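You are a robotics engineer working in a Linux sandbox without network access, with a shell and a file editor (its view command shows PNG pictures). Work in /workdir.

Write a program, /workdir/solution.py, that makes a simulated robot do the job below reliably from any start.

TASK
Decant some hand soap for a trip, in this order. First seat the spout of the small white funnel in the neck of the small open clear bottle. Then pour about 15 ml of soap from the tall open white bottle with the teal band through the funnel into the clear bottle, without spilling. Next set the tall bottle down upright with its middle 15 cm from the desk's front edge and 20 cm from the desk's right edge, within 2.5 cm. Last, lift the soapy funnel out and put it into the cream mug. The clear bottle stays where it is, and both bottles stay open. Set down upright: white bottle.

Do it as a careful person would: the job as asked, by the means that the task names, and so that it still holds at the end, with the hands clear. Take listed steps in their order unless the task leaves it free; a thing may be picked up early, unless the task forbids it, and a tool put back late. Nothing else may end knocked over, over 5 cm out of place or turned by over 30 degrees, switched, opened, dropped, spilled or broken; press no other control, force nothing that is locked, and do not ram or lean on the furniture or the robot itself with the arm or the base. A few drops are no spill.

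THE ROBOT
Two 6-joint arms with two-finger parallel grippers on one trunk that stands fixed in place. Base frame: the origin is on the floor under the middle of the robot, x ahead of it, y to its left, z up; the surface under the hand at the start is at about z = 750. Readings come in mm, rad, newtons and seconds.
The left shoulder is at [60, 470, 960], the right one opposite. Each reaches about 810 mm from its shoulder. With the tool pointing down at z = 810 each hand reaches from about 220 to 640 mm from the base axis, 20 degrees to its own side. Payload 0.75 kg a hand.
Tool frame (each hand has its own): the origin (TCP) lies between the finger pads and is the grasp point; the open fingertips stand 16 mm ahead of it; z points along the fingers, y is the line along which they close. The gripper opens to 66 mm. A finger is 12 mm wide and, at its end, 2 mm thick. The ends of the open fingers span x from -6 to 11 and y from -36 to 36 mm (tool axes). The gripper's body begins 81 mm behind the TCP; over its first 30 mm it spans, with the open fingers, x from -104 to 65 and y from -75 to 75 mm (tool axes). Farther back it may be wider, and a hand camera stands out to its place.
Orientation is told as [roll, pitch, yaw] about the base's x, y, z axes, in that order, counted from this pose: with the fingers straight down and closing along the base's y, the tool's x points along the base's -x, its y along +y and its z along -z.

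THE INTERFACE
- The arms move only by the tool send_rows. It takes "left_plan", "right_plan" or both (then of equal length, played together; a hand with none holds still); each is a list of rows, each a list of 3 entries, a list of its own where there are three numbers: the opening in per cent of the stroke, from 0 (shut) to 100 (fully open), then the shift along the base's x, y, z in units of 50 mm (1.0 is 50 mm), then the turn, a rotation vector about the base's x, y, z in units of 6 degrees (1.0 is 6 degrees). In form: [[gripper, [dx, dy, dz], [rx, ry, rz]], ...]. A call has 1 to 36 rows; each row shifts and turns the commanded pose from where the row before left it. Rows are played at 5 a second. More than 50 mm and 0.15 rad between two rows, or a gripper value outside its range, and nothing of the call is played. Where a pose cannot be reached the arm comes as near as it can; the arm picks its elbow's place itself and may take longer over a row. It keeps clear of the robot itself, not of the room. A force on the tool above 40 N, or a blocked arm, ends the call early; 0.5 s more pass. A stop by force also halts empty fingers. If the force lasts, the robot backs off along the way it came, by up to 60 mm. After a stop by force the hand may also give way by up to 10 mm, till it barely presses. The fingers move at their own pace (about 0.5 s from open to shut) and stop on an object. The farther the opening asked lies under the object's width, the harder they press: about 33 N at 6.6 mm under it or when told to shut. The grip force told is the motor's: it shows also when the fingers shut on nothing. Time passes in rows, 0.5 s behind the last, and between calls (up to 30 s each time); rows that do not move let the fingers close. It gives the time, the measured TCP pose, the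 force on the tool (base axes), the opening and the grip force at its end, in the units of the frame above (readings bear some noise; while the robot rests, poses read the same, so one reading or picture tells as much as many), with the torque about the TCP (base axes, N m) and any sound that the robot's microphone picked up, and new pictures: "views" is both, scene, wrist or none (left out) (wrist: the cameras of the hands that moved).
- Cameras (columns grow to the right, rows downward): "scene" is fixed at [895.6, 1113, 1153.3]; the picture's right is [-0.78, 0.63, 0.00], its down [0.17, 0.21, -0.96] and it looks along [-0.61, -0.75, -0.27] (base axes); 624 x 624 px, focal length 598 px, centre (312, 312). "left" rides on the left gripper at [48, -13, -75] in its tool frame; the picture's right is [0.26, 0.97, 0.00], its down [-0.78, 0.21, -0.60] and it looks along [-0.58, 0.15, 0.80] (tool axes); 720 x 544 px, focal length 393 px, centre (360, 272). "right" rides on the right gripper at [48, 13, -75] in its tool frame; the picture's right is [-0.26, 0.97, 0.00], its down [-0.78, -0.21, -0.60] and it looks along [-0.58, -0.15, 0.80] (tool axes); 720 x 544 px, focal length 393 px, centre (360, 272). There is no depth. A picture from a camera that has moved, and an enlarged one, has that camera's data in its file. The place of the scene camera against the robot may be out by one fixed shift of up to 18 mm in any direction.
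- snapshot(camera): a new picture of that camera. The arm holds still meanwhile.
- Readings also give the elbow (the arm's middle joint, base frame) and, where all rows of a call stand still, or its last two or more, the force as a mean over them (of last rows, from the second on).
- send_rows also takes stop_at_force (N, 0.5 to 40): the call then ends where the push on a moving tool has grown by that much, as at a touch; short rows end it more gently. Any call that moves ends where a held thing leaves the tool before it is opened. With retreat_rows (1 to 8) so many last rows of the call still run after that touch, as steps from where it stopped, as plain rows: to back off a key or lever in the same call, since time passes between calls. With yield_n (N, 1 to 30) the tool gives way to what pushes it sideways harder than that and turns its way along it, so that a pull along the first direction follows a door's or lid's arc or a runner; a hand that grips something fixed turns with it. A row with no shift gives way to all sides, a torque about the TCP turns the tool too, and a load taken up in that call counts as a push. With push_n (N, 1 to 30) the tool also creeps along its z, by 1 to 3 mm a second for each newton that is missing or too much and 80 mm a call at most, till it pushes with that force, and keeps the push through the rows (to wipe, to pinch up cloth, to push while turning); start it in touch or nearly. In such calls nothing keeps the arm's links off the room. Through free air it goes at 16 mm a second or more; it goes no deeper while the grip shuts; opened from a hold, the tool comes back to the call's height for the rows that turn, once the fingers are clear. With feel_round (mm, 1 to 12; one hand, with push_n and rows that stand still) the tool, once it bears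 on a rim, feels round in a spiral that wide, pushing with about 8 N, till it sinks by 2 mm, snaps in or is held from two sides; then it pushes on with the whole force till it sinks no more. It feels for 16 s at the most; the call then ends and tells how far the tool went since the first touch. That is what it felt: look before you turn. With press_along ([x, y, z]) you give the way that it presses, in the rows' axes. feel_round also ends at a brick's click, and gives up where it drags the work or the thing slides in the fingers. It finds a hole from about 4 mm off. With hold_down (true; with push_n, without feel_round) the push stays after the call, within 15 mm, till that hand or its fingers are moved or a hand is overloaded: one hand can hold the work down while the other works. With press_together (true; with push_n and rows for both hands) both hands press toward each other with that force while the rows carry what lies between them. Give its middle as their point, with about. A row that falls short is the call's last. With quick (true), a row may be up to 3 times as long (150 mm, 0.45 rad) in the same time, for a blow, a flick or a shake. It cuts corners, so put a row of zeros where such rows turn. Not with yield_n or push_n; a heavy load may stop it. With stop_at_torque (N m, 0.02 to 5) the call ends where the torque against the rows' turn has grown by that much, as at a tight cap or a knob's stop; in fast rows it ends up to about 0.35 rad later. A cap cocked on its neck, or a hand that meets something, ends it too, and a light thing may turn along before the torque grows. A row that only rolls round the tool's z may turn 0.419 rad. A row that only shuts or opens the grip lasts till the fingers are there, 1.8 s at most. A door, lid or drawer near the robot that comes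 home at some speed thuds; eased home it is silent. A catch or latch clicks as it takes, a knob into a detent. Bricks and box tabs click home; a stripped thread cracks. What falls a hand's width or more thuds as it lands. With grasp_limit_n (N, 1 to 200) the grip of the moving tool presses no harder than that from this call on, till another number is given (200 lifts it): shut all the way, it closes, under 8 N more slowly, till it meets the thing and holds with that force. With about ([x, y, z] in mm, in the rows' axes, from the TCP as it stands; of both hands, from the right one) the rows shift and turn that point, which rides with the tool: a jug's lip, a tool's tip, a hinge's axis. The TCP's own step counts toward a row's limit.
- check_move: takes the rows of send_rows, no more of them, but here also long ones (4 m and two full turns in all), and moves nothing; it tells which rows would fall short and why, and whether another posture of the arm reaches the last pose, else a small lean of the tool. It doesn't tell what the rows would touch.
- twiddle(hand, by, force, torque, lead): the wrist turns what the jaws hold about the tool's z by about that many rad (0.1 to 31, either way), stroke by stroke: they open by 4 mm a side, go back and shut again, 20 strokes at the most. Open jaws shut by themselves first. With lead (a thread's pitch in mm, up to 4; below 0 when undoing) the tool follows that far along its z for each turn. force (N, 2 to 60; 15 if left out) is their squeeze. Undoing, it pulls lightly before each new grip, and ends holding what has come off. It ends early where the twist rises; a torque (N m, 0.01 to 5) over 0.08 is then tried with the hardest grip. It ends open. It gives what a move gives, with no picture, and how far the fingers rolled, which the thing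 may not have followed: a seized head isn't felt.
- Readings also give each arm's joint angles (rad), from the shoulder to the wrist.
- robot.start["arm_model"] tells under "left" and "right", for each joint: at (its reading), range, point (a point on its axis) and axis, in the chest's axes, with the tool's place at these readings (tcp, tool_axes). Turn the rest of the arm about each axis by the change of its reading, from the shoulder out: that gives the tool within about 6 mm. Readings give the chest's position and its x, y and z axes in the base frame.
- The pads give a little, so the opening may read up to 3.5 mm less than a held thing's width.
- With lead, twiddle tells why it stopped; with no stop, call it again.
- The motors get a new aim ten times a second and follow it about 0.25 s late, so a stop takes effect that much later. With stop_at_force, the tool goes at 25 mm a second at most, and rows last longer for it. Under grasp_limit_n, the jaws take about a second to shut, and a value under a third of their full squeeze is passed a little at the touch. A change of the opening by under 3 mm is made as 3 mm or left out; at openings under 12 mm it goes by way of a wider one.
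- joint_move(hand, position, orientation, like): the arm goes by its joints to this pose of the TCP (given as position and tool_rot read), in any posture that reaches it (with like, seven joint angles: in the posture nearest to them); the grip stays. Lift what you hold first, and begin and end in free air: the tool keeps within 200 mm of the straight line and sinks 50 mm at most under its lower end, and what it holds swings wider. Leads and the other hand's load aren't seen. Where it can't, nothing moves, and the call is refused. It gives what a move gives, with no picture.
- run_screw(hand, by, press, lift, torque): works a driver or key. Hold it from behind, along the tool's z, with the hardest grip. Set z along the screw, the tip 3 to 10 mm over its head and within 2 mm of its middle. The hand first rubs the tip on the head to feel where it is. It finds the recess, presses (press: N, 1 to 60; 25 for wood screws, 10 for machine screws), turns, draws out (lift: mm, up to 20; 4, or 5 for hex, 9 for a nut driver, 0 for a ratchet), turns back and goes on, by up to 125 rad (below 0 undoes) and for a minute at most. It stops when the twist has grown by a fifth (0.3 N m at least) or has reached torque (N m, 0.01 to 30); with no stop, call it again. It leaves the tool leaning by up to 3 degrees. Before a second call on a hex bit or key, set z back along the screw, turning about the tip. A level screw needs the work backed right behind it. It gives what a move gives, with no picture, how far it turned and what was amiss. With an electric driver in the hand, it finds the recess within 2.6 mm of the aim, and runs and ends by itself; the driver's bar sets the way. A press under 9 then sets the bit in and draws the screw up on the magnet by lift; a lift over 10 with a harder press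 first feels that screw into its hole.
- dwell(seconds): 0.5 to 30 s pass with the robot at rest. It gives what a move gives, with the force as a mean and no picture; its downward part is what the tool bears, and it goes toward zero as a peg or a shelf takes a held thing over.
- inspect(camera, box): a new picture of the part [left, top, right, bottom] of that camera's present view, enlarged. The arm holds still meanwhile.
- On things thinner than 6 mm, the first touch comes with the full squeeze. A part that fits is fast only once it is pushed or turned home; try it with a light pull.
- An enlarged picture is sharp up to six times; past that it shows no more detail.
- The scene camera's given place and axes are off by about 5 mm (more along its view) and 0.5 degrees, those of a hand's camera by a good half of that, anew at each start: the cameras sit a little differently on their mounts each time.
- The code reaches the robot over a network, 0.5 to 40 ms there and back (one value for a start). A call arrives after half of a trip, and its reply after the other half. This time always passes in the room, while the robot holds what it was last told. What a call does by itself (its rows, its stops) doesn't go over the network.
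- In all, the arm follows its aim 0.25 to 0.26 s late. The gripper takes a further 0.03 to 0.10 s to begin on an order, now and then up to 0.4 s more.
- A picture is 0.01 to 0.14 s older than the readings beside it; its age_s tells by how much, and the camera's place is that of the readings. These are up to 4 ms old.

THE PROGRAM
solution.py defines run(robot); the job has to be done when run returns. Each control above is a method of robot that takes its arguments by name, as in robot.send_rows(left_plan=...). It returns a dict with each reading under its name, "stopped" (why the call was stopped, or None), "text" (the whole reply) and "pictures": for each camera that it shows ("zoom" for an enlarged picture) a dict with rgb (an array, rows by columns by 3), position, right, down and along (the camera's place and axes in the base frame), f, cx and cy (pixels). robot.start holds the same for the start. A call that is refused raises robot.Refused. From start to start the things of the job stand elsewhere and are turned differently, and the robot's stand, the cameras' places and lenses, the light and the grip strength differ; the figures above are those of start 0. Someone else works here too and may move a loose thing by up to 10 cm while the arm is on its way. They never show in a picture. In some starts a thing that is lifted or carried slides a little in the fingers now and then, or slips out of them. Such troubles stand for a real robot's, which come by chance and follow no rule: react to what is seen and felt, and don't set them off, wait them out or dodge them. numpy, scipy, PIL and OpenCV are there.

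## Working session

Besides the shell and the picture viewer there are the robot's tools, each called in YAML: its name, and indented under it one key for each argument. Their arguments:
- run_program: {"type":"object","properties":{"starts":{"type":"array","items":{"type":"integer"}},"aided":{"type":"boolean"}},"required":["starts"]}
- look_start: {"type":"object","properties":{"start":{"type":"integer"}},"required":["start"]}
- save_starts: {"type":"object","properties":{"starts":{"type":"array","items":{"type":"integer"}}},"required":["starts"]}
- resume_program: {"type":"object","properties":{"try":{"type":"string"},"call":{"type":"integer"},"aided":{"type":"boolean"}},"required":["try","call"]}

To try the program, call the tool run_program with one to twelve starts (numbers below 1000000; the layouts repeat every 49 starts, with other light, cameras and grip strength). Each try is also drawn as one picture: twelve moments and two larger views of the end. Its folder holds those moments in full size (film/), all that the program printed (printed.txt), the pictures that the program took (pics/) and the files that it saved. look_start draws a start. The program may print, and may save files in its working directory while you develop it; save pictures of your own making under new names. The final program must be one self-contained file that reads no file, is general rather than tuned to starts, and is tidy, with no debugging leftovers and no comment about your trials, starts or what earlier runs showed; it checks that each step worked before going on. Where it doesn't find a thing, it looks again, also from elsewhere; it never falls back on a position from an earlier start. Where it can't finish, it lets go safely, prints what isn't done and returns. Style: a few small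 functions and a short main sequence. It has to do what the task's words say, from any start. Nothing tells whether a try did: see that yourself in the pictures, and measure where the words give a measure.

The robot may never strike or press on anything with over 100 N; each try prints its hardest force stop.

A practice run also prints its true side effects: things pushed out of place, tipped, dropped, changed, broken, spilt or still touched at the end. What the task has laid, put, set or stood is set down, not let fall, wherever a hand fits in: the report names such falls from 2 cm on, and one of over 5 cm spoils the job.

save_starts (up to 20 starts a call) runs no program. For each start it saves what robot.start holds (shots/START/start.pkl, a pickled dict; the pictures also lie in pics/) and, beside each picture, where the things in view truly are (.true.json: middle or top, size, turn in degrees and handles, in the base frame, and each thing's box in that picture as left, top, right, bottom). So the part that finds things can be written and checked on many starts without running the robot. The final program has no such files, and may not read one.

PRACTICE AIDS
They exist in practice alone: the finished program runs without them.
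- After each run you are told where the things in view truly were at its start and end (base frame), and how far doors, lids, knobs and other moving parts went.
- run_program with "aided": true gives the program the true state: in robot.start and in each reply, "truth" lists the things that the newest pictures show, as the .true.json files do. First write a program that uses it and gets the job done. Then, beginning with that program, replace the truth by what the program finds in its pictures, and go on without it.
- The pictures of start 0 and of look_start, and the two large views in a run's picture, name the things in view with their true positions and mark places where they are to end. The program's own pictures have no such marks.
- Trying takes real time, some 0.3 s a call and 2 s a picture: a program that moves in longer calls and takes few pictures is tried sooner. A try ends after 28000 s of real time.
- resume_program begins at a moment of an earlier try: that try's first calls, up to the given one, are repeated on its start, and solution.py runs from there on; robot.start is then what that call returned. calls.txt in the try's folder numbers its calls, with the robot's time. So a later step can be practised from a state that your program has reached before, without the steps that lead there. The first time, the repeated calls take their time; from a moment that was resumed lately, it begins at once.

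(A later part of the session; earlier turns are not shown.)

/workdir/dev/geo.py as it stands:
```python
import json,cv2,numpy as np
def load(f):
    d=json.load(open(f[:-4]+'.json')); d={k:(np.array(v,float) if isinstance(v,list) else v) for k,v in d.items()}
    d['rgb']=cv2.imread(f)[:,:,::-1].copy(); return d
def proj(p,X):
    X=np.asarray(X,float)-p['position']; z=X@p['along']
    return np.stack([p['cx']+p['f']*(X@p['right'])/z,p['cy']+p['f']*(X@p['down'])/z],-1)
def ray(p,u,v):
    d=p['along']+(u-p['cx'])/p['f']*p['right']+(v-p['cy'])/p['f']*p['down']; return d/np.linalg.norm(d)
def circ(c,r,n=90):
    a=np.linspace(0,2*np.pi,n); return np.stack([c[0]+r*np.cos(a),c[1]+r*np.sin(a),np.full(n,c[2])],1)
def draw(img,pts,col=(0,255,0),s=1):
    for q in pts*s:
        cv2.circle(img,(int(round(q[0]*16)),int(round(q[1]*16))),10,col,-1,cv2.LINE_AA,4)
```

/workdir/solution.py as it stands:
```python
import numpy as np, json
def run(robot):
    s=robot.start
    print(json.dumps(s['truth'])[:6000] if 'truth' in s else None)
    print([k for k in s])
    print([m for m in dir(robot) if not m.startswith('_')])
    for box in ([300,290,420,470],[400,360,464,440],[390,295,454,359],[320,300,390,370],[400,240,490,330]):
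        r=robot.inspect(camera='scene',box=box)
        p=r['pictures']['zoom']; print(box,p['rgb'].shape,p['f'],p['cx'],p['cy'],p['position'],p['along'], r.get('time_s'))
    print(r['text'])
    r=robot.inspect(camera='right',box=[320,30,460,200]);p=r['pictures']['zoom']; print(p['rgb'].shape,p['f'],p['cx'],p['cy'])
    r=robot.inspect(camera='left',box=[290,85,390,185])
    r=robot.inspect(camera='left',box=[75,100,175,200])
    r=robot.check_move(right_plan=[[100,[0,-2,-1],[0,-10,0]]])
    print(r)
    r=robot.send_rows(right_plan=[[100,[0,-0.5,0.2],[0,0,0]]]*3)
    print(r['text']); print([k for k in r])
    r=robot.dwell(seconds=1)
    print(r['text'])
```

View /workdir/dev/m.png

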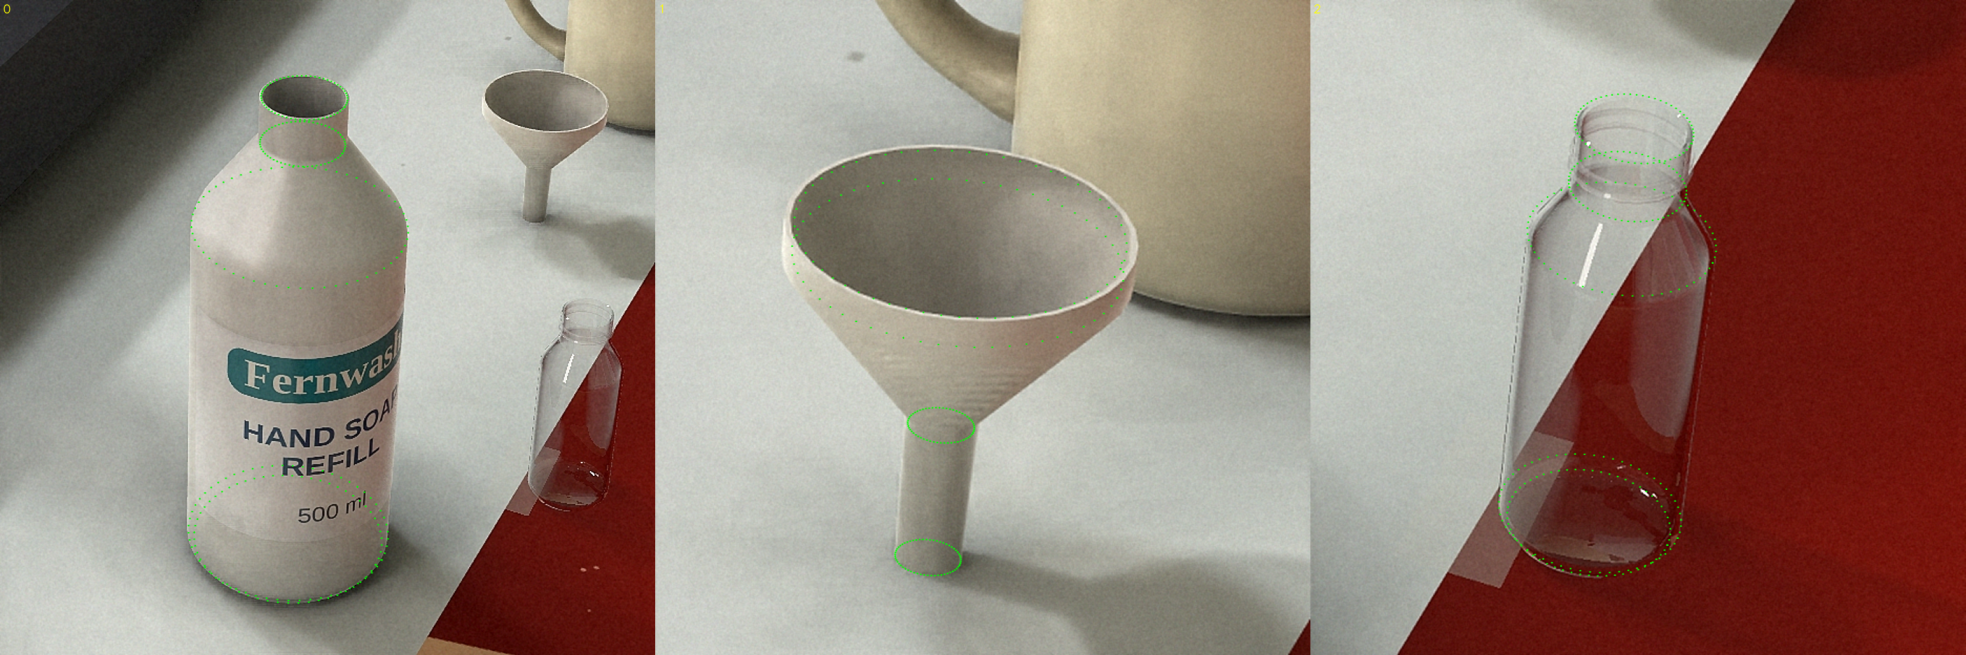

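```bash
cd /workdir; cat > dev/t2.py <<'E'
import sys; sys.path.insert(0,'dev')
from geo import *
import pickle,os
from scipy.optimize import least_squares
from scipy.spatial.transform import Rotation as Rot
PROF={'small funnel':[(5,0),(5,24),(25.5,53),(25.5,58)],'travel spray bottle':[(13,0),(14.5,2),(14.5,57),(9,67),(9,78)],
'soap refill bottle':[(33,0),(35,3),(35,132),(13.5,163),(13.5,180)],'refill cap':[(16,0),(16,17)]}
def fit(p,things):
    obs=[]
    for t in things:
        if t['name'] in PROF and 'box' in t:
            P=np.vstack([circ([t['centre'][0],t['centre'][1],750+z],r,40) for r,z in PROF[t['name']]])
            b=np.array(t['box'],float)
            if b[0]<1 or b[1]<1 or b[2]>719 or b[3]>543: continue
            obs.append((P,b))
        if t['name']=='mug' and 'box' in t:
            a=np.radians(t['yaw']); u=np.array([np.cos(a),np.sin(a),0]); c=np.array(t['centre'])-19*u
            P=np.vstack([circ([c[0],c[1],750+z],r,40) for r,z in [(37,0),(39,95)]]+[np.array([c[0],c[1],750])+u*r+[0,0,z] for r,z in [(77,55),(70,75),(70,35)]])
            b=np.array(t['box'],float)
            if b[0]<1 or b[1]<1 or b[2]>719 or b[3]>543: continue
            obs.append((P,b))
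    def res(x):
        R=Rot.from_rotvec(x[:3]).as_matrix(); q=dict(p)
        for k in ('right','down','along'): q[k]=R@p[k]
        q['position']=p['position']+x[3:]
        o=[]
        for P,b in obs:
            uv=proj(q,P); o+=list(np.r_[uv.min(0),uv.max(0)]-b)
        return np.r_[o,x[3:]/15]
    r=least_squares(res,np.zeros(6),loss='soft_l1')
    return len(obs),r.x,np.sqrt(np.mean(r.fun[:-3]**2)) if obs else 0
np.set_printoptions(precision=1,suppress=True,linewidth=200)
for s in range(30):
    d=pickle.load(open(f'shots/{s}/start.pkl','rb')); o=f'{s:2d}'
    for c in ('left','right'):
        n,x,e=fit(d['pictures'][c],json.load(open(f'shots/{s}/pics/000_{c}.true.json'))['things'])
        o+=f' {c} n{n} rot {np.degrees(x[:3])} pos {x[3:]} e{e:.1f}'.ljust(70)
    print(o)
E
python3 dev/t2.py
```

```text
 0 left n3 rot [  2.6 -13.2  -2.8] pos [-105.3    5.     2.5] e42.7      right n4 rot [-2.5 -0.  -2.1] pos [ 3.8  2.3 -1.5] e7.1              
 1 left n3 rot [-2.1  0.2  1.4] pos [ 3.6 -5.6 -1.1] e0.9                right n3 rot [ 0.5 -0.2  2. ] pos [-2.1 -2.   1.8] e2.2              
 2 left n2 rot [-3.2  0.6  1.4] pos [-0.8  6.7 -2.7] e0.6                right n3 rot [-0.3 -3.4 -1.6] pos [-7.4 11.5 -2.3] e1.9              
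 3 left n2 rot [-1.2 -6.9 -1.8] pos [-29.3  10.3 -15.8] e2.5             right n4 rot [-1.8 -4.2 -1.7] pos [-5.6  9.  -6.3] e4.7              
 4 left n4 rot [-1.3  4.1  1.1] pos [12.5  6.4 13.2] e12.0               right n3 rot [2.1 1.1 0.7] pos [-4.   1.4  6.3] e2.9                 
 5 left n3 rot [-1.4  2.8  3.6] pos [1.7 6.6 6.5] e2.2                   right n4 rot [2.6 5.1 3.3] pos [ 0.3 -3.8  9.7] e6.2                 
 6 left n2 rot [-3.1 -2.7  0.7] pos [-8.5 17.2 20.1] e15.7               right n3 rot [ 2.9  1.6 -0.3] pos [-0.4 -1.8  4.9] e0.7              
 7 left n1 rot [-2.1  1.7 -5. ] pos [ 0.1 -0.6 -1.4] e0.0                right n4 rot [-1.4 -1.4  1.8] pos [-1.2  0.   0.8] e0.7              
 8 left n2 rot [ 1.1 -0.8  1.2] pos [ 7.6 -8.3  0.8] e0.3                right n2 rot [-2.5  0.1 -0. ] pos [ 4.7 -0.9 -3.6] e0.8              
 9 left n2 rot [ 1.4 -0.9 -2.8] pos [ 1.9 -8.1 -5.8] e0.3                right n3 rot [-0.3 -0.  -2.9] pos [-0.6  3.2  3.1] e2.9              
10 left n3 rot [-0.9 -2.6 -1.7] pos [ 1.4  6.7 -7.7] e0.9                right n2 rot [-0.8  3.9  0.9] pos [ 3.3 -5.5  2.3] e0.5              
11 left n2 rot [-6.2 16.6  9. ] pos [87.7 24.4 42.7] e6.0                right n2 rot [-0.7  1.  -4.6] pos [ 6.9  2.8 -4.3] e0.5              
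12 left n1 rot [ 2.3 -1.7 -3.7] pos [ 0.7 -0.  -2.7] e0.6                right n2 rot [-2. -0.  0.] pos [ 3.   2.8 -3. ] e0.5                 
13 left n1 rot [ 1.7 -1.4 -5.5] pos [ 0.5 -0.3 12.7] e0.1                right n4 rot [-0.7  0.2  0.7] pos [ 2.6 -0.7  1.1] e1.7              
14 left n2 rot [-1.7  8.2 -2.5] pos [59.8  2.1 25.2] e8.9                right n2 rot [1.6 0.1 0.8] pos [ 2.  -1.2 -0.2] e0.7                 
15 left n1 rot [-3.7  8.1 13.4] pos [ 3.6 -2.1 40.7] e0.2                right n3 rot [ 1.3 -0.3 -2.5] pos [-0.7 -0.5 -1.4] e1.8              
16 left n1 rot [-4.9 -5.7  8.6] pos [ 0.7  0.3 -3.2] e0.4                right n3 rot [-3.5 -1.3  5.1] pos [-0.9 -2.1 -0.8] e0.5              
17 left n2 rot [-0.8  0.8 -0.2] pos [-6.4  5.  11.5] e0.6                right n4 rot [-1.4 -1.   1.2] pos [-4.9  3.9 -1.8] e1.2              
18 left n1 rot [0.2 0.4 0.1] pos [-0.  0.  0.] e0.3                      right n2 rot [-0.1  1.7  3.1] pos [1.6 1.4 2.7] e0.7                 
19 left n1 rot [-0.8 -4.   6.7] pos [ 1.8  1.1 -3.8] e0.3                right n3 rot [ 3.2 -0.6  1.3] pos [-3.9 -0.2 -0.3] e0.5              
20 left n2 rot [-1.6 -1.8 -0.2] pos [-5.8 -4.8 -1.3] e15.7               right n3 rot [-0.9  1.4 -1.6] pos [ 3.5 -0.6 -0.8] e2.6              
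21 left n2 rot [ 2.4 -0.9 -1.3] pos [-0.8  3.5 -5.9] e0.3                right n2 rot [-5.2  3.8  1. ] pos [ 9.3 33.2 -1.6] e1.7              
22 left n0 rot [0. 0. 0.] pos [0. 0. 0.] e0.0                            right n3 rot [ 1.2  1.5 -6.3] pos [ 1.1 -0.2 -1.8] e0.7              
23 left n2 rot [-3.9 14.2 24. ] pos [ 34.9   0.8 217.7] e21.4            right n4 rot [ 4.3  3.4 -0.5] pos [ 2.2 -6.2  3.8] e9.0              
24 left n2 rot [ 5.5 -2.1 -1.4] pos [ -3.6 -13.9 -10.5] e4.4             right n4 rot [ 0.4  0.  -0.7] pos [-2.1  0.8 -3.5] e5.4              
25 left n3 rot [-0.7  1.8  0. ] pos [-1.4  3.5  4.4] e3.5                right n4 rot [-0.1 -2.8 -0.9] pos [ 0.8  4.2 -3.1] e9.2              
26 left n2 rot [ 2.5 -1.4 -1.5] pos [ 1.6 -4.9 -1.2] e0.3                right n4 rot [0.3 0.6 2.1] pos [ 1.5 -1.7  0.9] e6.2                 
27 left n1 rot [-2.1 -0.7  6.1] pos [ 0.  -0.  -1.1] e0.0                right n4 rot [0.4 2.6 0.9] pos [ 1.7 -0.8  1.1] e0.6                 
28 left n3 rot [ 1.4 -2.6  0.5] pos [-31.    6.6  10.9] e6.1             right n3 rot [ 1.4  2.6 -2.7] pos [ 0.4 -1.8  6.3] e12.3             
29 left n3 rot [-5.7  0.   2.6] pos [-6.6 19.6 15.6] e9.5                right n3 rot [-0.6 -2.6 -1.5] pos [-8.2  5.7 -1.1] e0.6              
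```

```bash
cd /workdir; cat > dev/core0.py <<'E'
import numpy as np, pickle, json, time
from scipy.spatial.transform import Rotation as Rot
np.set_printoptions(precision=2,suppress=True,linewidth=200)
DOWN=np.diag([-1.,1.,-1.])
def rv(v): return Rot.from_rotvec(v).as_matrix()
def rlog(R): return Rot.from_matrix(R).as_rotvec()
def tool(yaw=0,lean=0,roll=0):
    "lean: 0 down, 90 level along yaw; roll about tool z (deg)"
    y,l,r=np.radians([yaw,lean,roll])
    return rv([0,0,y])@rv([0,-l,0])@DOWN@rv([0,0,r])
LOG=[]
class Arm:
    def __init__(s,robot,hand):
        s.robot=robot; s.hand=hand; s.read(robot.start); s.cp=s.p.copy(); s.cR=s.R.copy(); s.grip=100 if s.opening>60 else 0
    def read(s,r):
        h=s.hand
        s.r=r; s.p=np.array(r[h+'_position'],float); s.R=Rot.from_euler('xyz',r[h+'_tool_rot']).as_matrix()@DOWN
        s.q=np.array(r[h+'_joint angles']); s.f=np.array(r[h+'_ft_force']); s.tq=np.array(r[h+'_ft_torque']); s.opening=r[h+'_opening']; s.ff=r[h+'_finger_force']
    def rows(s,p,R,v=40,w=0.12,n=None):
        d=np.asarray(p,float)-s.cp; a=rlog(R@s.cR.T)
        n=n or max(1,int(np.ceil(max(np.linalg.norm(d)/v,np.linalg.norm(a)/w))))
        s.cp=np.asarray(p,float).copy(); s.cR=R.copy()
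        return [[float(s.grip),(d/n/50).tolist(),(np.degrees(a)/n/6).tolist()]]*n
    def send(s,rows,**k):
        for i in range(0,len(rows),36):
            r=s.robot.send_rows(**{s.hand+'_plan':rows[i:i+36]},**k); s.read(r)
            LOG.append(dict(hand=s.hand,cp=s.cp.copy(),cR=s.cR.copy(),p=s.p,R=s.R,q=s.q,f=s.f,tq=s.tq,t=r['time_s'],stopped=r['stopped']))
            if r['stopped']: print('stopped:',r['stopped']); break
        return r
    def go(s,p=None,R=None,v=40,w=0.12,hold=0,**k):
        rows=s.rows(s.cp if p is None else p,s.cR if R is None else R,v,w)
        return s.send(rows+[[float(s.grip),[0,0,0],[0,0,0]]]*hold,**k)
    def show(s,tag=''):
        print(tag,s.hand,'t',s.r['time_s'],'cmd',s.cp,'err',s.p-s.cp,'rot',np.degrees(rlog(s.R@s.cR.T)),'q',s.q,'f',s.f,'tq',s.tq,'op',s.opening,s.ff)
def thing(r,name):
    for t in r['truth']:
        if t['name']==name: return t
E
cat > dev/e1.py <<'E'
def run(robot):
    R=Arm(robot,'right'); L=Arm(robot,'left')
    L.go([300,330,1060],tool(-20,0)); L.show()
    R.go([380,-230,1040],tool(30,0)); R.show()
    for k in range(2): R.go(); R.show('again')
    R.read(robot.dwell(seconds=3)); R.show('dwell')
    for d in [(2,0,0)]*6+[(-2,0,0)]*8+[(0,0,2)]*6+[(0,0,-2)]*8+[(0,2,0)]*6+[(0,-2,0)]*8:
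        R.go(R.cp+d); R.show(str(d))
    rng=np.random.default_rng(0)
    for k in range(30):
        p=np.array([420,-230,1020])+rng.uniform(-1,1,3)*[60,60,30]
        R.go(p,tool(rng.uniform(10,60),rng.uniform(-15,35),rng.uniform(-40,40)),hold=2); R.show('rand')
        if k<14: robot.snapshot(camera='right')
    R.go([400,-260,1020],tool(32,0))
    for lean in (30,50,70,90):
        R.go([400,-260,1020],tool(32,lean),hold=2); R.show('lean %d'%lean)
    robot.snapshot(camera='right'); robot.snapshot(camera='scene')
    for roll in (-45,-90,0,45,90,0):
        R.go([400,-260,1020],tool(32,90,roll),hold=2); R.show('roll %d'%roll)
    pickle.dump(LOG,open('log.pkl','wb'))
E
cat dev/core0.py dev/e1.py > solution.py
```

```text
(no output)
```

run_program:
  starts: [1]

```text
start 1: the program ran to its end; ended at 127 s after 104 calls; force stops 0; side effects: none; picture: runs/005_start1/film.png
truly, at the start (base frame, mm): small funnel middle [372.0, 129.0, 779.0], turned 49.0 degrees; travel spray bottle middle [437.0, -39.0, 789.0], turned -177.0 degrees; soap refill bottle middle [356.0, -108.0, 840.0], turned 47.0 degrees; desk front top [270.0, 280.0, 750.0], turned -90.0 degrees; mug middle [369.0, 252.0, 797.0], turned -177.0 degrees; refill cap middle [450.0, -230.0, 759.0], turned -90.0 degrees; clear sprayer hood middle [570.0, 1.0, 836.0], turned -90.0 degrees; sprayer button middle [570.0, 1.0, 837.0], slid to -0.0 (shut 0.0, open 4.0); sprayer top middle [570.0, 1.0, 790.0], turned -90.0 degrees; hand soap pump middle [676.0, -186.0, 937.0], slid to -0.0 (shut 0.0, open 13.0); hand soap bottle collar middle [684.0, -193.0, 836.0], turned -132.0 degrees; pointed cap middle [677.0, -65.0, 841.0], turned -90.0 degrees; right desk drawer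 middle [340.0, -3.0, 649.0], slid to 0.0 (shut 0.0, open 350.0); round cap middle [683.0, -99.0, 829.0], turned -82.0 degrees; crumpled tissue middle [572.0, 319.0, 757.0], its own corners [[505.0, 332.0, 760.0], [558.0, 255.0, 758.0], [638.0, 299.0, 756.0], [603.0, 386.0, 755.0]], 74% lying open; hand soap bottle middle [684.0, -193.0, 828.0], turned -132.0 degrees
truly, at the end (base frame, mm): small funnel middle [372.0, 129.0, 779.0], turned 49.0 degrees; travel spray bottle middle [437.0, -39.0, 789.0], turned -177.0 degrees; soap refill bottle middle [356.0, -108.0, 840.0], turned 47.0 degrees; desk front top [270.0, 280.0, 750.0], turned -90.0 degrees; mug middle [369.0, 252.0, 797.0], turned -177.0 degrees; refill cap middle [450.0, -230.0, 759.0], turned -90.0 degrees; hand soap pump middle [676.0, -186.0, 937.0], slid to -0.0 (shut 0.0, open 13.0); hand soap bottle collar middle [684.0, -193.0, 836.0], turned -132.0 degrees; hand soap bottle middle [684.0, -193.0, 828.0], turned -132.0 degrees; clear sprayer hood middle [570.0, 1.0, 836.0], turned -90.0 degrees; sprayer button middle [570.0, 1.0, 837.0], slid to -0.0 (shut 0.0, open 4.0); sprayer top middle [570.0, 1.0, 790.0], turned -90.0 degrees; round cap middle [683.0, -99.0, 829.0], turned -82.0 degrees; pointed cap middle [677.0, -65.0, 841.0], turned -90.0 degrees; crumpled tissue middle [572.0, 319.0, 757.0], its own corners [[505.0, 332.0, 760.0], [558.0, 255.0, 758.0], [638.0, 299.0, 756.0], [603.0, 386.0, 755.0]], 74% lying open; saline bottle middle [677.0, -65.0, 787.0], turned -90.0 degrees
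truly, parts that move: sprayer button slides from 0 (shut) to 4 (open) mm: -0 at the start, -0 to -0 on the way, -0 at the end; hand soap pump slides from 0 (shut) to 13 (open) mm: -0 at the start, -0 to -0 on the way, -0 at the end; right desk drawer slides from 0 (shut) to 350 (open) mm: 0 at the start, 0 to 0 on the way, 0 at the end
d right t 100.3 cmd [ 418.66 -172.82 1036.54] err [-1.16 -3.78  2.66] rot [ 0.27 -0.13  0.11] q [0.68 0.38 0.   1.11 0.01 1.67 0.74] f [-15.7 -13.8  -9. ] tq [ 0.17 -0.39  0.02] op 66.0 0.1
rand right t 103.8 cmd [ 465.76 -228.72 1010.66] err [-2.36 -1.38  9.74] rot [ 0.47  1.22 -0.03] q [ 0.53  0.39  0.    1.16  0.02  1.59 -0.96] f [-0.8 -0.6  5.8] tq [-0.09  0.38 -0.03] op 66.0 0.0
rand right t 106.5 cmd [ 465.61 -192.52 1030.07] err [  2.29  -2.28 -10.37] rot [-0.65  2.01  0.62] q [ 0.48  0.17  0.    1.57  0.33  0.98 -0.31] f [17.5  7.9  1.9] tq [-0.29  0.27  0.19] op 66.0 0.1
lean 30 right t 110.0 cmd [ 400. -260. 1020.] err [ 0.6 -1.6 -2.9] rot [-0.22  1.86  0.42] q [ 0.54 -0.15  0.    1.97  0.04  0.83 -0.04] f [14.   8.   3.3] tq [-0.2   0.34  0.  ] op 66.0 0.0
lean 50 right t 111.5 cmd [ 400. -260. 1020.] err [ 0.3 -0.8 -2.5] rot [-0.19  1.42  1.01] q [ 0.53 -0.29  0.    2.25  0.13  0.33 -0.14] f [11.3  8.   1.1] tq [-0.28  0.32  0.09] op 66.0 0.1
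lean 70 right t 112.7 cmd [ 400. -260. 1020.] err [ 0.2 -1.1 -0.7] rot [-5.87  9.42  0.75] q [ 0.53 -0.32  0.    2.38  0.55  0.06 -0.57] f [13.1  7.4  1.1] tq [-0.11  0.34  0.26] op 66.0 0.0
lean 90 right t 113.5 cmd [ 400. -260. 1020.] err [-0.2 -0.6 -0.6] rot [-16.28  25.76   1.03] q [ 0.53 -0.32  0.    2.38  0.77  0.05 -0.79] f [11.8  8.2  1.1] tq [-0.11  0.23  0.18] op 66.0 0.0
roll -45 right t 114.3 cmd [ 400. -260. 1020.] err [ 0.1 -1.3 -0.7] rot [ 21.26  47.5  -11.06] q [ 0.53 -0.32  0.    2.38  0.78  0.05 -0.81] f [12.9  7.4  1.1] tq [0.05 0.42 0.2 ] op 66.0 0.0
roll -90 right t 115.1 cmd [ 400. -260. 1020.] err [ 1.1 -1.7  0.5] rot [ 60.11  66.09 -22.75] q [ 0.54 -0.32  0.    2.39  0.76  0.04 -0.81] f [11.1  5.2  0.4] tq [0.02 0.39 0.24] op 66.0 0.1
roll 0 right t 119.1 cmd [ 400. -260. 1020.] err [ 0.1 -2.3  9.4] rot [60.95 64.29 21.92] q [ 0.14 -0.03  0.    2.47  2.1   1.16 -1.02] f [-1.2  1.1  5.9] tq [-0.26  0.14 -0.3 ] op 66.0 0.0
roll 45 right t 121.5 cmd [ 400. -260. 1020.] err [ 1.2 -2.2 10.7] rot [72.74 45.11 31.01] q [ 0.25  0.2   0.    2.54  2.51  1.59 -0.65] f [ 3.4 -0.7  8.4] tq [-0.39  0.25 -0.01] op 66.0 0.0
roll 90 right t 123.4 cmd [ 400. -260. 1020.] err [ 1.4 -2.7  9.5] rot [81.28 26.04 22.3 ] q [ 0.5   0.31  0.    2.58  3.05  1.81 -0.08] f [4.7 0.2 8.7] tq [-0.28  0.29  0.09] op 66.0 0.2
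roll 0 right t 127.1 cmd [ 400. -260. 1020.] err [-2.  -3.1 -4.4] rot [59.01 65.37 20.02] q [ 0.14 -0.02  0.    2.48  2.08  1.13 -1.03] f [  0.6   0.4 -12.5] tq [ 0.37 -0.1   0.09] op 66.0 0.1
```

```bash
cd /workdir; ls runs/005_start1; cut -c1-190 runs/005_start1/printed.txt | sed 's/right t//; s/op 66.*//' | head -52; grep -A3 stopped runs/005_start1/printed.txt | cut -c1-400 | head
```

```text
calls.txt
film
film.png
log.pkl
pics
printed.txt
solution.py
 left t 1.6 cmd [ 300.  330. 1060.] err [ 3.1 -3.1  1.2] rot [-0.66  0.54  0.01] q [ 0.52 -0.25  0.    1.84  0.01  1.56  0.17] f [10.2 -6.1  3.9] tq [-0.17 -0.42  0.03] 
  3.1 cmd [ 380. -230. 1040.] err [-0.1 -0.4 -6.6] rot [-0.2   1.61 -0.21] q [0.64 0.15 0.   1.46 0.01 1.55 0.12] f [15.  11.6  4.1] tq [-0.32  0.25 -0.01] 
again  3.8 cmd [ 380. -230. 1040.] err [ 0.4 -1.3 -7. ] rot [-0.2   1.61 -0.1 ] q [0.63 0.15 0.   1.47 0.01 1.55 0.11] f [15.  11.9  4.8] tq [-0.31  0.21  0.  ] 
again  4.6 cmd [ 380. -230. 1040.] err [ 0.3 -1.4 -7. ] rot [-0.2   1.61 -0.1 ] q [0.63 0.15 0.   1.47 0.01 1.55 0.11] f [15.  11.5  4.1] tq [-0.34  0.28 -0.03] 
dwell  8.1 cmd [ 380. -230. 1040.] err [ 0.1 -1.7 -6.8] rot [-0.17  1.56 -0.21] q [0.63 0.15 0.   1.47 0.01 1.55 0.11] f [12.6  9.2  2.7] tq [-0.26  0.2  -0.05] 
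(2, 0, 0)  8.8 cmd [ 382. -230. 1040.] err [-1.8 -2.  -6.7] rot [-0.12  1.58 -0.1 ] q [0.63 0.15 0.   1.47 0.01 1.55 0.11] f [ 0.7  0.8 -4.5] tq [-0.13  0.06 -0.04] 
(2, 0, 0)  9.6 cmd [ 384. -230. 1040.] err [-2.5 -1.3 -4.4] rot [ 0.11  1.19 -0.21] q [0.63 0.15 0.   1.46 0.01 1.55 0.11] f [-4.6 -3.  -8. ] tq [ 0.11 -0.2  -0.05] 
(2, 0, 0)  10.3 cmd [ 386. -230. 1040.] err [-1.8 -1.  -0.5] rot [ 0.5   0.75 -0.21] q [0.63 0.15 0.   1.45 0.01 1.55 0.11] f [-8.2 -5.5 -7.8] tq [ 0.16 -0.39 -0.06] 
(2, 0, 0)  11.0 cmd [ 388. -230. 1040.] err [-2.1 -1.4  1.5] rot [ 0.64  0.5  -0.21] q [0.62 0.15 0.   1.44 0.01 1.55 0.1 ] f [-11.3  -6.4  -7. ] tq [ 0.14 -0.33 -0.03] 
(2, 0, 0)  11.7 cmd [ 390. -230. 1040.] err [-2.  -1.8  3.8] rot [ 0.81  0.2  -0.2 ] q [0.62 0.15 0.   1.43 0.01 1.55 0.1 ] f [-12.5  -8.5  -7.8] tq [ 0.15 -0.37 -0.05] 
(2, 0, 0)  12.5 cmd [ 392. -230. 1040.] err [-2.4 -1.   3.7] rot [ 0.81  0.2  -0.2 ] q [0.62 0.16 0.   1.42 0.01 1.55 0.1 ] f [-13.3  -8.2  -7.9] tq [ 0.15 -0.39 -0.04] 
(-2, 0, 0)  13.2 cmd [ 390. -230. 1040.] err [-0.3 -0.9  3.8] rot [ 0.91  0.26 -0.2 ] q [0.62 0.16 0.   1.42 0.01 1.55 0.1 ] f [-2.6 -2.8 -0.7] tq [ 0.06 -0.21  0.01] 
(-2, 0, 0)  13.9 cmd [ 388. -230. 1040.] err [ 0.8 -0.7  3.3] rot [ 0.75  0.3  -0.09] q [0.62 0.16 0.   1.42 0.01 1.55 0.1 ] f [6.2 4.  4.8] tq [-0.1  -0.02  0.04] 
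(-2, 0, 0)  14.7 cmd [ 386. -230. 1040.] err [ 1.6 -0.5  1.9] rot [ 0.61  0.55 -0.09] q [0.62 0.16 0.   1.43 0.01 1.55 0.1 ] f [7.2 5.2 6.5] tq [-0.22  0.14  0.02] 
(-2, 0, 0)  15.4 cmd [ 384. -230. 1040.] err [ 1.1 -0.5 -0.9] rot [ 0.35  1.   -0.1 ] q [0.63 0.16 0.   1.44 0.01 1.55 0.1 ] f [11.9  6.2  5.7] tq [-0.28  0.22  0.05] 
(-2, 0, 0)  16.1 cmd [ 382. -230. 1040.] err [ 1.3  0.  -3. ] rot [ 0.08  1.24 -0.1 ] q [0.63 0.16 0.   1.45 0.01 1.55 0.11] f [12.4  8.6  5.6] tq [-0.27  0.29  0.03] 
(-2, 0, 0)  16.8 cmd [ 380. -230. 1040.] err [ 1.7  0.4 -4.3] rot [-0.01  1.39  0.02] q [0.64 0.16 0.   1.45 0.01 1.55 0.11] f [13.6  9.5  5.2] tq [-0.28  0.29  0.02] 
(-2, 0, 0)  17.6 cmd [ 378. -230. 1040.] err [ 2.2  0.  -5.7] rot [-0.15  1.63  0.01] q [0.64 0.16 0.   1.46 0.01 1.55 0.11] f [16.2 10.5  5.3] tq [-0.22  0.14  0.03] 
(-2, 0, 0)  18.3 cmd [ 376. -230. 1040.] err [ 1.9  0.5 -5.3] rot [-0.15  1.63  0.01] q [0.64 0.15 0.   1.46 0.01 1.55 0.12] f [15.8 11.5  4.7] tq [-0.19  0.18  0.07] 
(0, 0, 2)  19.0 cmd [ 376. -230. 1042.] err [ 1.9  0.5 -7.3] rot [-0.15  1.63  0.01] q [0.64 0.15 0.   1.46 0.01 1.55 0.12] f [ 8.8  6.8 -2.5] tq [ 0.19 -0.3   0.  ] 
(0, 0, 2)  19.8 cmd [ 376. -230. 1044.] err [ 0.9 -0.3 -8.9] rot [-0.42  1.87  0.07] q [0.64 0.15 0.   1.46 0.01 1.56 0.12] f [ 2.3  2.5 -7. ] tq [ 0.17 -0.35  0.02] 
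(0, 0, 2)  20.5 cmd [ 376. -230. 1046.] err [ 0.8 -0.3 -9.7] rot [-0.42  1.87  0.07] q [0.64 0.15 0.   1.46 0.01 1.56 0.12] f [ 0.8  0.5 -8.3] tq [ 0.18 -0.39  0.01] 
(0, 0, 2)  21.2 cmd [ 376. -230. 1048.] err [ 0.7 -0.4 -9.9] rot [-0.34  1.85  0.01] q [0.64 0.15 0.   1.46 0.01 1.57 0.12] f [ 0.8 -0.6 -8.5] tq [ 0.16 -0.37  0.  ] 
(0, 0, 2)  21.9 cmd [ 376. -230. 1050.] err [ 0.8 -0.4 -9.4] rot [-0.34  1.85  0.01] q [0.64 0.15 0.   1.45 0.02 1.58 0.12] f [ 0.5  0.9 -8.4] tq [ 0.19 -0.37  0.03] 
(0, 0, 2)  22.7 cmd [ 376. -230. 1052.] err [ 0.5 -0.4 -9. ] rot [-0.34  1.85  0.01] q [0.64 0.15 0.   1.44 0.02 1.58 0.12] f [ 1.1  0.3 -8.5] tq [ 0.17 -0.37  0.07] 
(0, 0, -2)  23.4 cmd [ 376. -230. 1050.] err [ 0.5 -0.4 -6.7] rot [-0.34  1.85  0.01] q [0.64 0.15 0.   1.44 0.02 1.58 0.12] f [ 8.5  6.7 -1. ] tq [-0.13  0.06  0.  ] 
(0, 0, -2)  24.1 cmd [ 376. -230. 1048.] err [ 1.4  0.4 -4.9] rot [-0.18  1.68  0.01] q [0.64 0.15 0.   1.44 0.02 1.58 0.12] f [15.6 10.5  5.8] tq [-0.29  0.24 -0.02] 
(0, 0, -2)  24.9 cmd [ 376. -230. 1046.] err [ 1.6  0.6 -3.9] rot [-0.09  1.53 -0.04] q [0.64 0.15 0.   1.45 0.02 1.57 0.12] f [15.7  9.8  5.8] tq [-0.3  0.3  0. ] 
(0, 0, -2)  25.6 cmd [ 376. -230. 1044.] err [ 1.6  0.8 -3.3] rot [-0.06  1.49 -0.04] q [0.64 0.15 0.   1.45 0.02 1.57 0.12] f [14.5  9.6  5.8] tq [-0.31  0.35  0.04] 
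(0, 0, -2)  26.3 cmd [ 376. -230. 1042.] err [ 1.2  0.5 -3.9] rot [-0.06  1.49 -0.04] q [0.64 0.15 0.   1.46 0.02 1.56 0.12] f [14.5 10.7  5.6] tq [-0.28  0.26  0.  ] 
(0, 0, -2)  27.0 cmd [ 376. -230. 1040.] err [ 1.4  0.8 -3.4] rot [-0.01  1.39  0.02] q [0.64 0.15 0.   1.46 0.02 1.55 0.12] f [13.3 10.3  5.5] tq [-0.26  0.32  0.01] 
(0, 0, -2)  27.8 cmd [ 376. -230. 1038.] err [ 1.8  0.7 -3.1] rot [0.05 1.29 0.02] q [0.64 0.15 0.   1.47 0.02 1.54 0.12] f [12.3  8.7  5.6] tq [-0.28  0.27  0.02] 
(0, 0, -2)  28.5 cmd [ 376. -230. 1036.] err [ 1.9  1.  -1.8] rot [0.18 1.29 0.02] q [0.64 0.14 0.   1.47 0.02 1.54 0.12] f [12.3  8.3  5.6] tq [-0.27  0.32  0.01] 
(0, 2, 0)  29.2 cmd [ 376. -228. 1036.] err [ 1.4 -0.4 -2.1] rot [0.11 1.19 0.02] q [0.64 0.14 0.   1.48 0.02 1.54 0.12] f [8.2 4.3 2.6] tq [-0.17  0.15  0.06] 
(0, 2, 0)  30.0 cmd [ 376. -226. 1036.] err [ 0.2 -0.9 -2.2] rot [0.11 1.19 0.02] q [0.65 0.14 0.   1.48 0.02 1.54 0.12] f [3.1 1.9 0.9] tq [-0.27  0.32  0.04] 
(0, 2, 0)  30.7 cmd [ 376. -224. 1036.] err [-0.6 -2.  -2.3] rot [0.11 1.19 0.02] q [0.65 0.14 0.   1.48 0.02 1.54 0.13] f [-4.8 -5.  -6.9] tq [ 0.   -0.06  0.03] 
(0, 2, 0)  31.4 cmd [ 376. -222. 1036.] err [-0.9 -2.1 -0.7] rot [0.35 1.   0.02] q [0.65 0.14 0.   1.47 0.02 1.54 0.13] f [-7.  -5.8 -6. ] tq [ 0.   -0.08  0.02] 
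(0, 2, 0)  32.1 cmd [ 376. -220. 1036.] err [-1.1 -2.6  0.3] rot [0.38 0.95 0.02] q [0.66 0.14 0.   1.47 0.02 1.54 0.13] f [-7.4 -7.1 -6.2] tq [ 0.05 -0.12  0.03] 
(0, 2, 0)  32.9 cmd [ 376. -218. 1036.] err [-1.  -1.9  2.9] rot [0.74 0.56 0.02] q [0.66 0.14 0.   1.46 0.02 1.54 0.14] f [-9.9 -8.4 -7.5] tq [ 0.23 -0.28  0.04] 
(0, -2, 0)  33.6 cmd [ 376. -220. 1036.] err [-1.   0.   3.1] rot [0.74 0.56 0.02] q [0.66 0.14 0.   1.46 0.02 1.54 0.14] f [-5.1 -3.  -3.7] tq [ 0.1  -0.22 -0.01] 
(0, -2, 0)  34.3 cmd [ 376. -222. 1036.] err [-0.4  1.1  3.1] rot [ 0.74  0.56 -0.09] q [0.66 0.14 0.   1.46 0.02 1.54 0.14] f [1.3 2.  1.1] tq [ 0.09 -0.12 -0.03] 
(0, -2, 0)  35.1 cmd [ 376. -224. 1036.] err [-0.1  0.9  1.4] rot [ 0.49  0.75 -0.09] q [0.66 0.14 0.   1.46 0.02 1.54 0.13] f [8.6 7.9 5.1] tq [-0.11  0.1  -0.04] 
(0, -2, 0)  35.8 cmd [ 376. -226. 1036.] err [ 0.1  0.4 -0.8] rot [ 0.29  1.1  -0.1 ] q [0.65 0.14 0.   1.47 0.02 1.54 0.13] f [10.1  8.4  5.7] tq [-0.25  0.31 -0.02] 
(0, -2, 0)  36.5 cmd [ 376. -228. 1036.] err [-0.1  1.2 -2.4] rot [ 0.21  1.24 -0.1 ] q [0.65 0.14 0.   1.48 0.02 1.54 0.13] f [12.   9.8  5.6] tq [-0.26  0.3  -0.05] 
(0, -2, 0)  37.2 cmd [ 376. -230. 1036.] err [ 0.3  1.1 -3.2] rot [-0.01  1.39 -0.1 ] q [0.64 0.14 0.   1.48 0.02 1.54 0.12] f [13.4 10.   5.1] tq [-0.25  0.28 -0.02] 
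(0, -2, 0)  38.0 cmd [ 376. -232. 1036.] err [ 0.3  1.9 -4.3] rot [-0.04  1.56 -0.1 ] q [0.64 0.14 0.   1.48 0.02 1.54 0.12] f [14. 11.  5.] tq [-0.29  0.3  -0.05] 
(0, -2, 0)  38.7 cmd [ 376. -234. 1036.] err [ 1.1  1.7 -5.3] rot [-0.15  1.63  0.01] q [0.64 0.14 0.   1.49 0.02 1.54 0.11] f [14.7 12.3  4.8] tq [-0.23  0.28 -0.03] 
rand  41.4 cmd [ 436.44 -257.63  992.46] err [ 0.46 -0.77 -6.76] rot [-0.63  0.83  0.55] q [ 0.59  0.03  0.    1.85 -0.22  0.88  1.07] f [14.4  8.7  1.5] tq [-0.18  0.37 -0.09] 
rand  45.8 cmd [ 432.8  -202.46 1022.62] err [-1.7  -3.74  4.08] rot [-0.05  1.41 -0.01] q [ 0.53  0.08  0.    1.65  0.24  1.04 -1.23] f [-13.2  -7.3  -4.8] tq [ 0.09 -0.37 -0.13] op 
rand  49.2 cmd [ 462.89 -285.97 1033.78] err [ 0.61  0.87 -6.08] rot [0.02 1.29 0.86] q [ 0.45 -0.    0.    1.76 -0.05  0.92  0.18] f [10.8  5.5 -1.7] tq [ 0.23 -0.27  0.05] 
rand  50.7 cmd [ 395.97 -239.28  991.7 ] err [ 0.93 -1.12  2.1 ] rot [0.24 0.27 0.34] q [ 0.65 -0.01  0.    1.84 -0.13  1.01  0.62] f [7.8 5.7 1.5] tq [ 0.25 -0.17  0.04] 
rand  53.1 cmd [ 433.85 -243.96 1049.83] err [-3.05 -3.44  3.57] rot [0.57 0.82 0.15] q [ 0.45  0.06  0.    1.56  0.21  1.25 -0.41] f [-14.4  -5.5  -7.4] tq [ 0.04 -0.41 -0.11] 
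```

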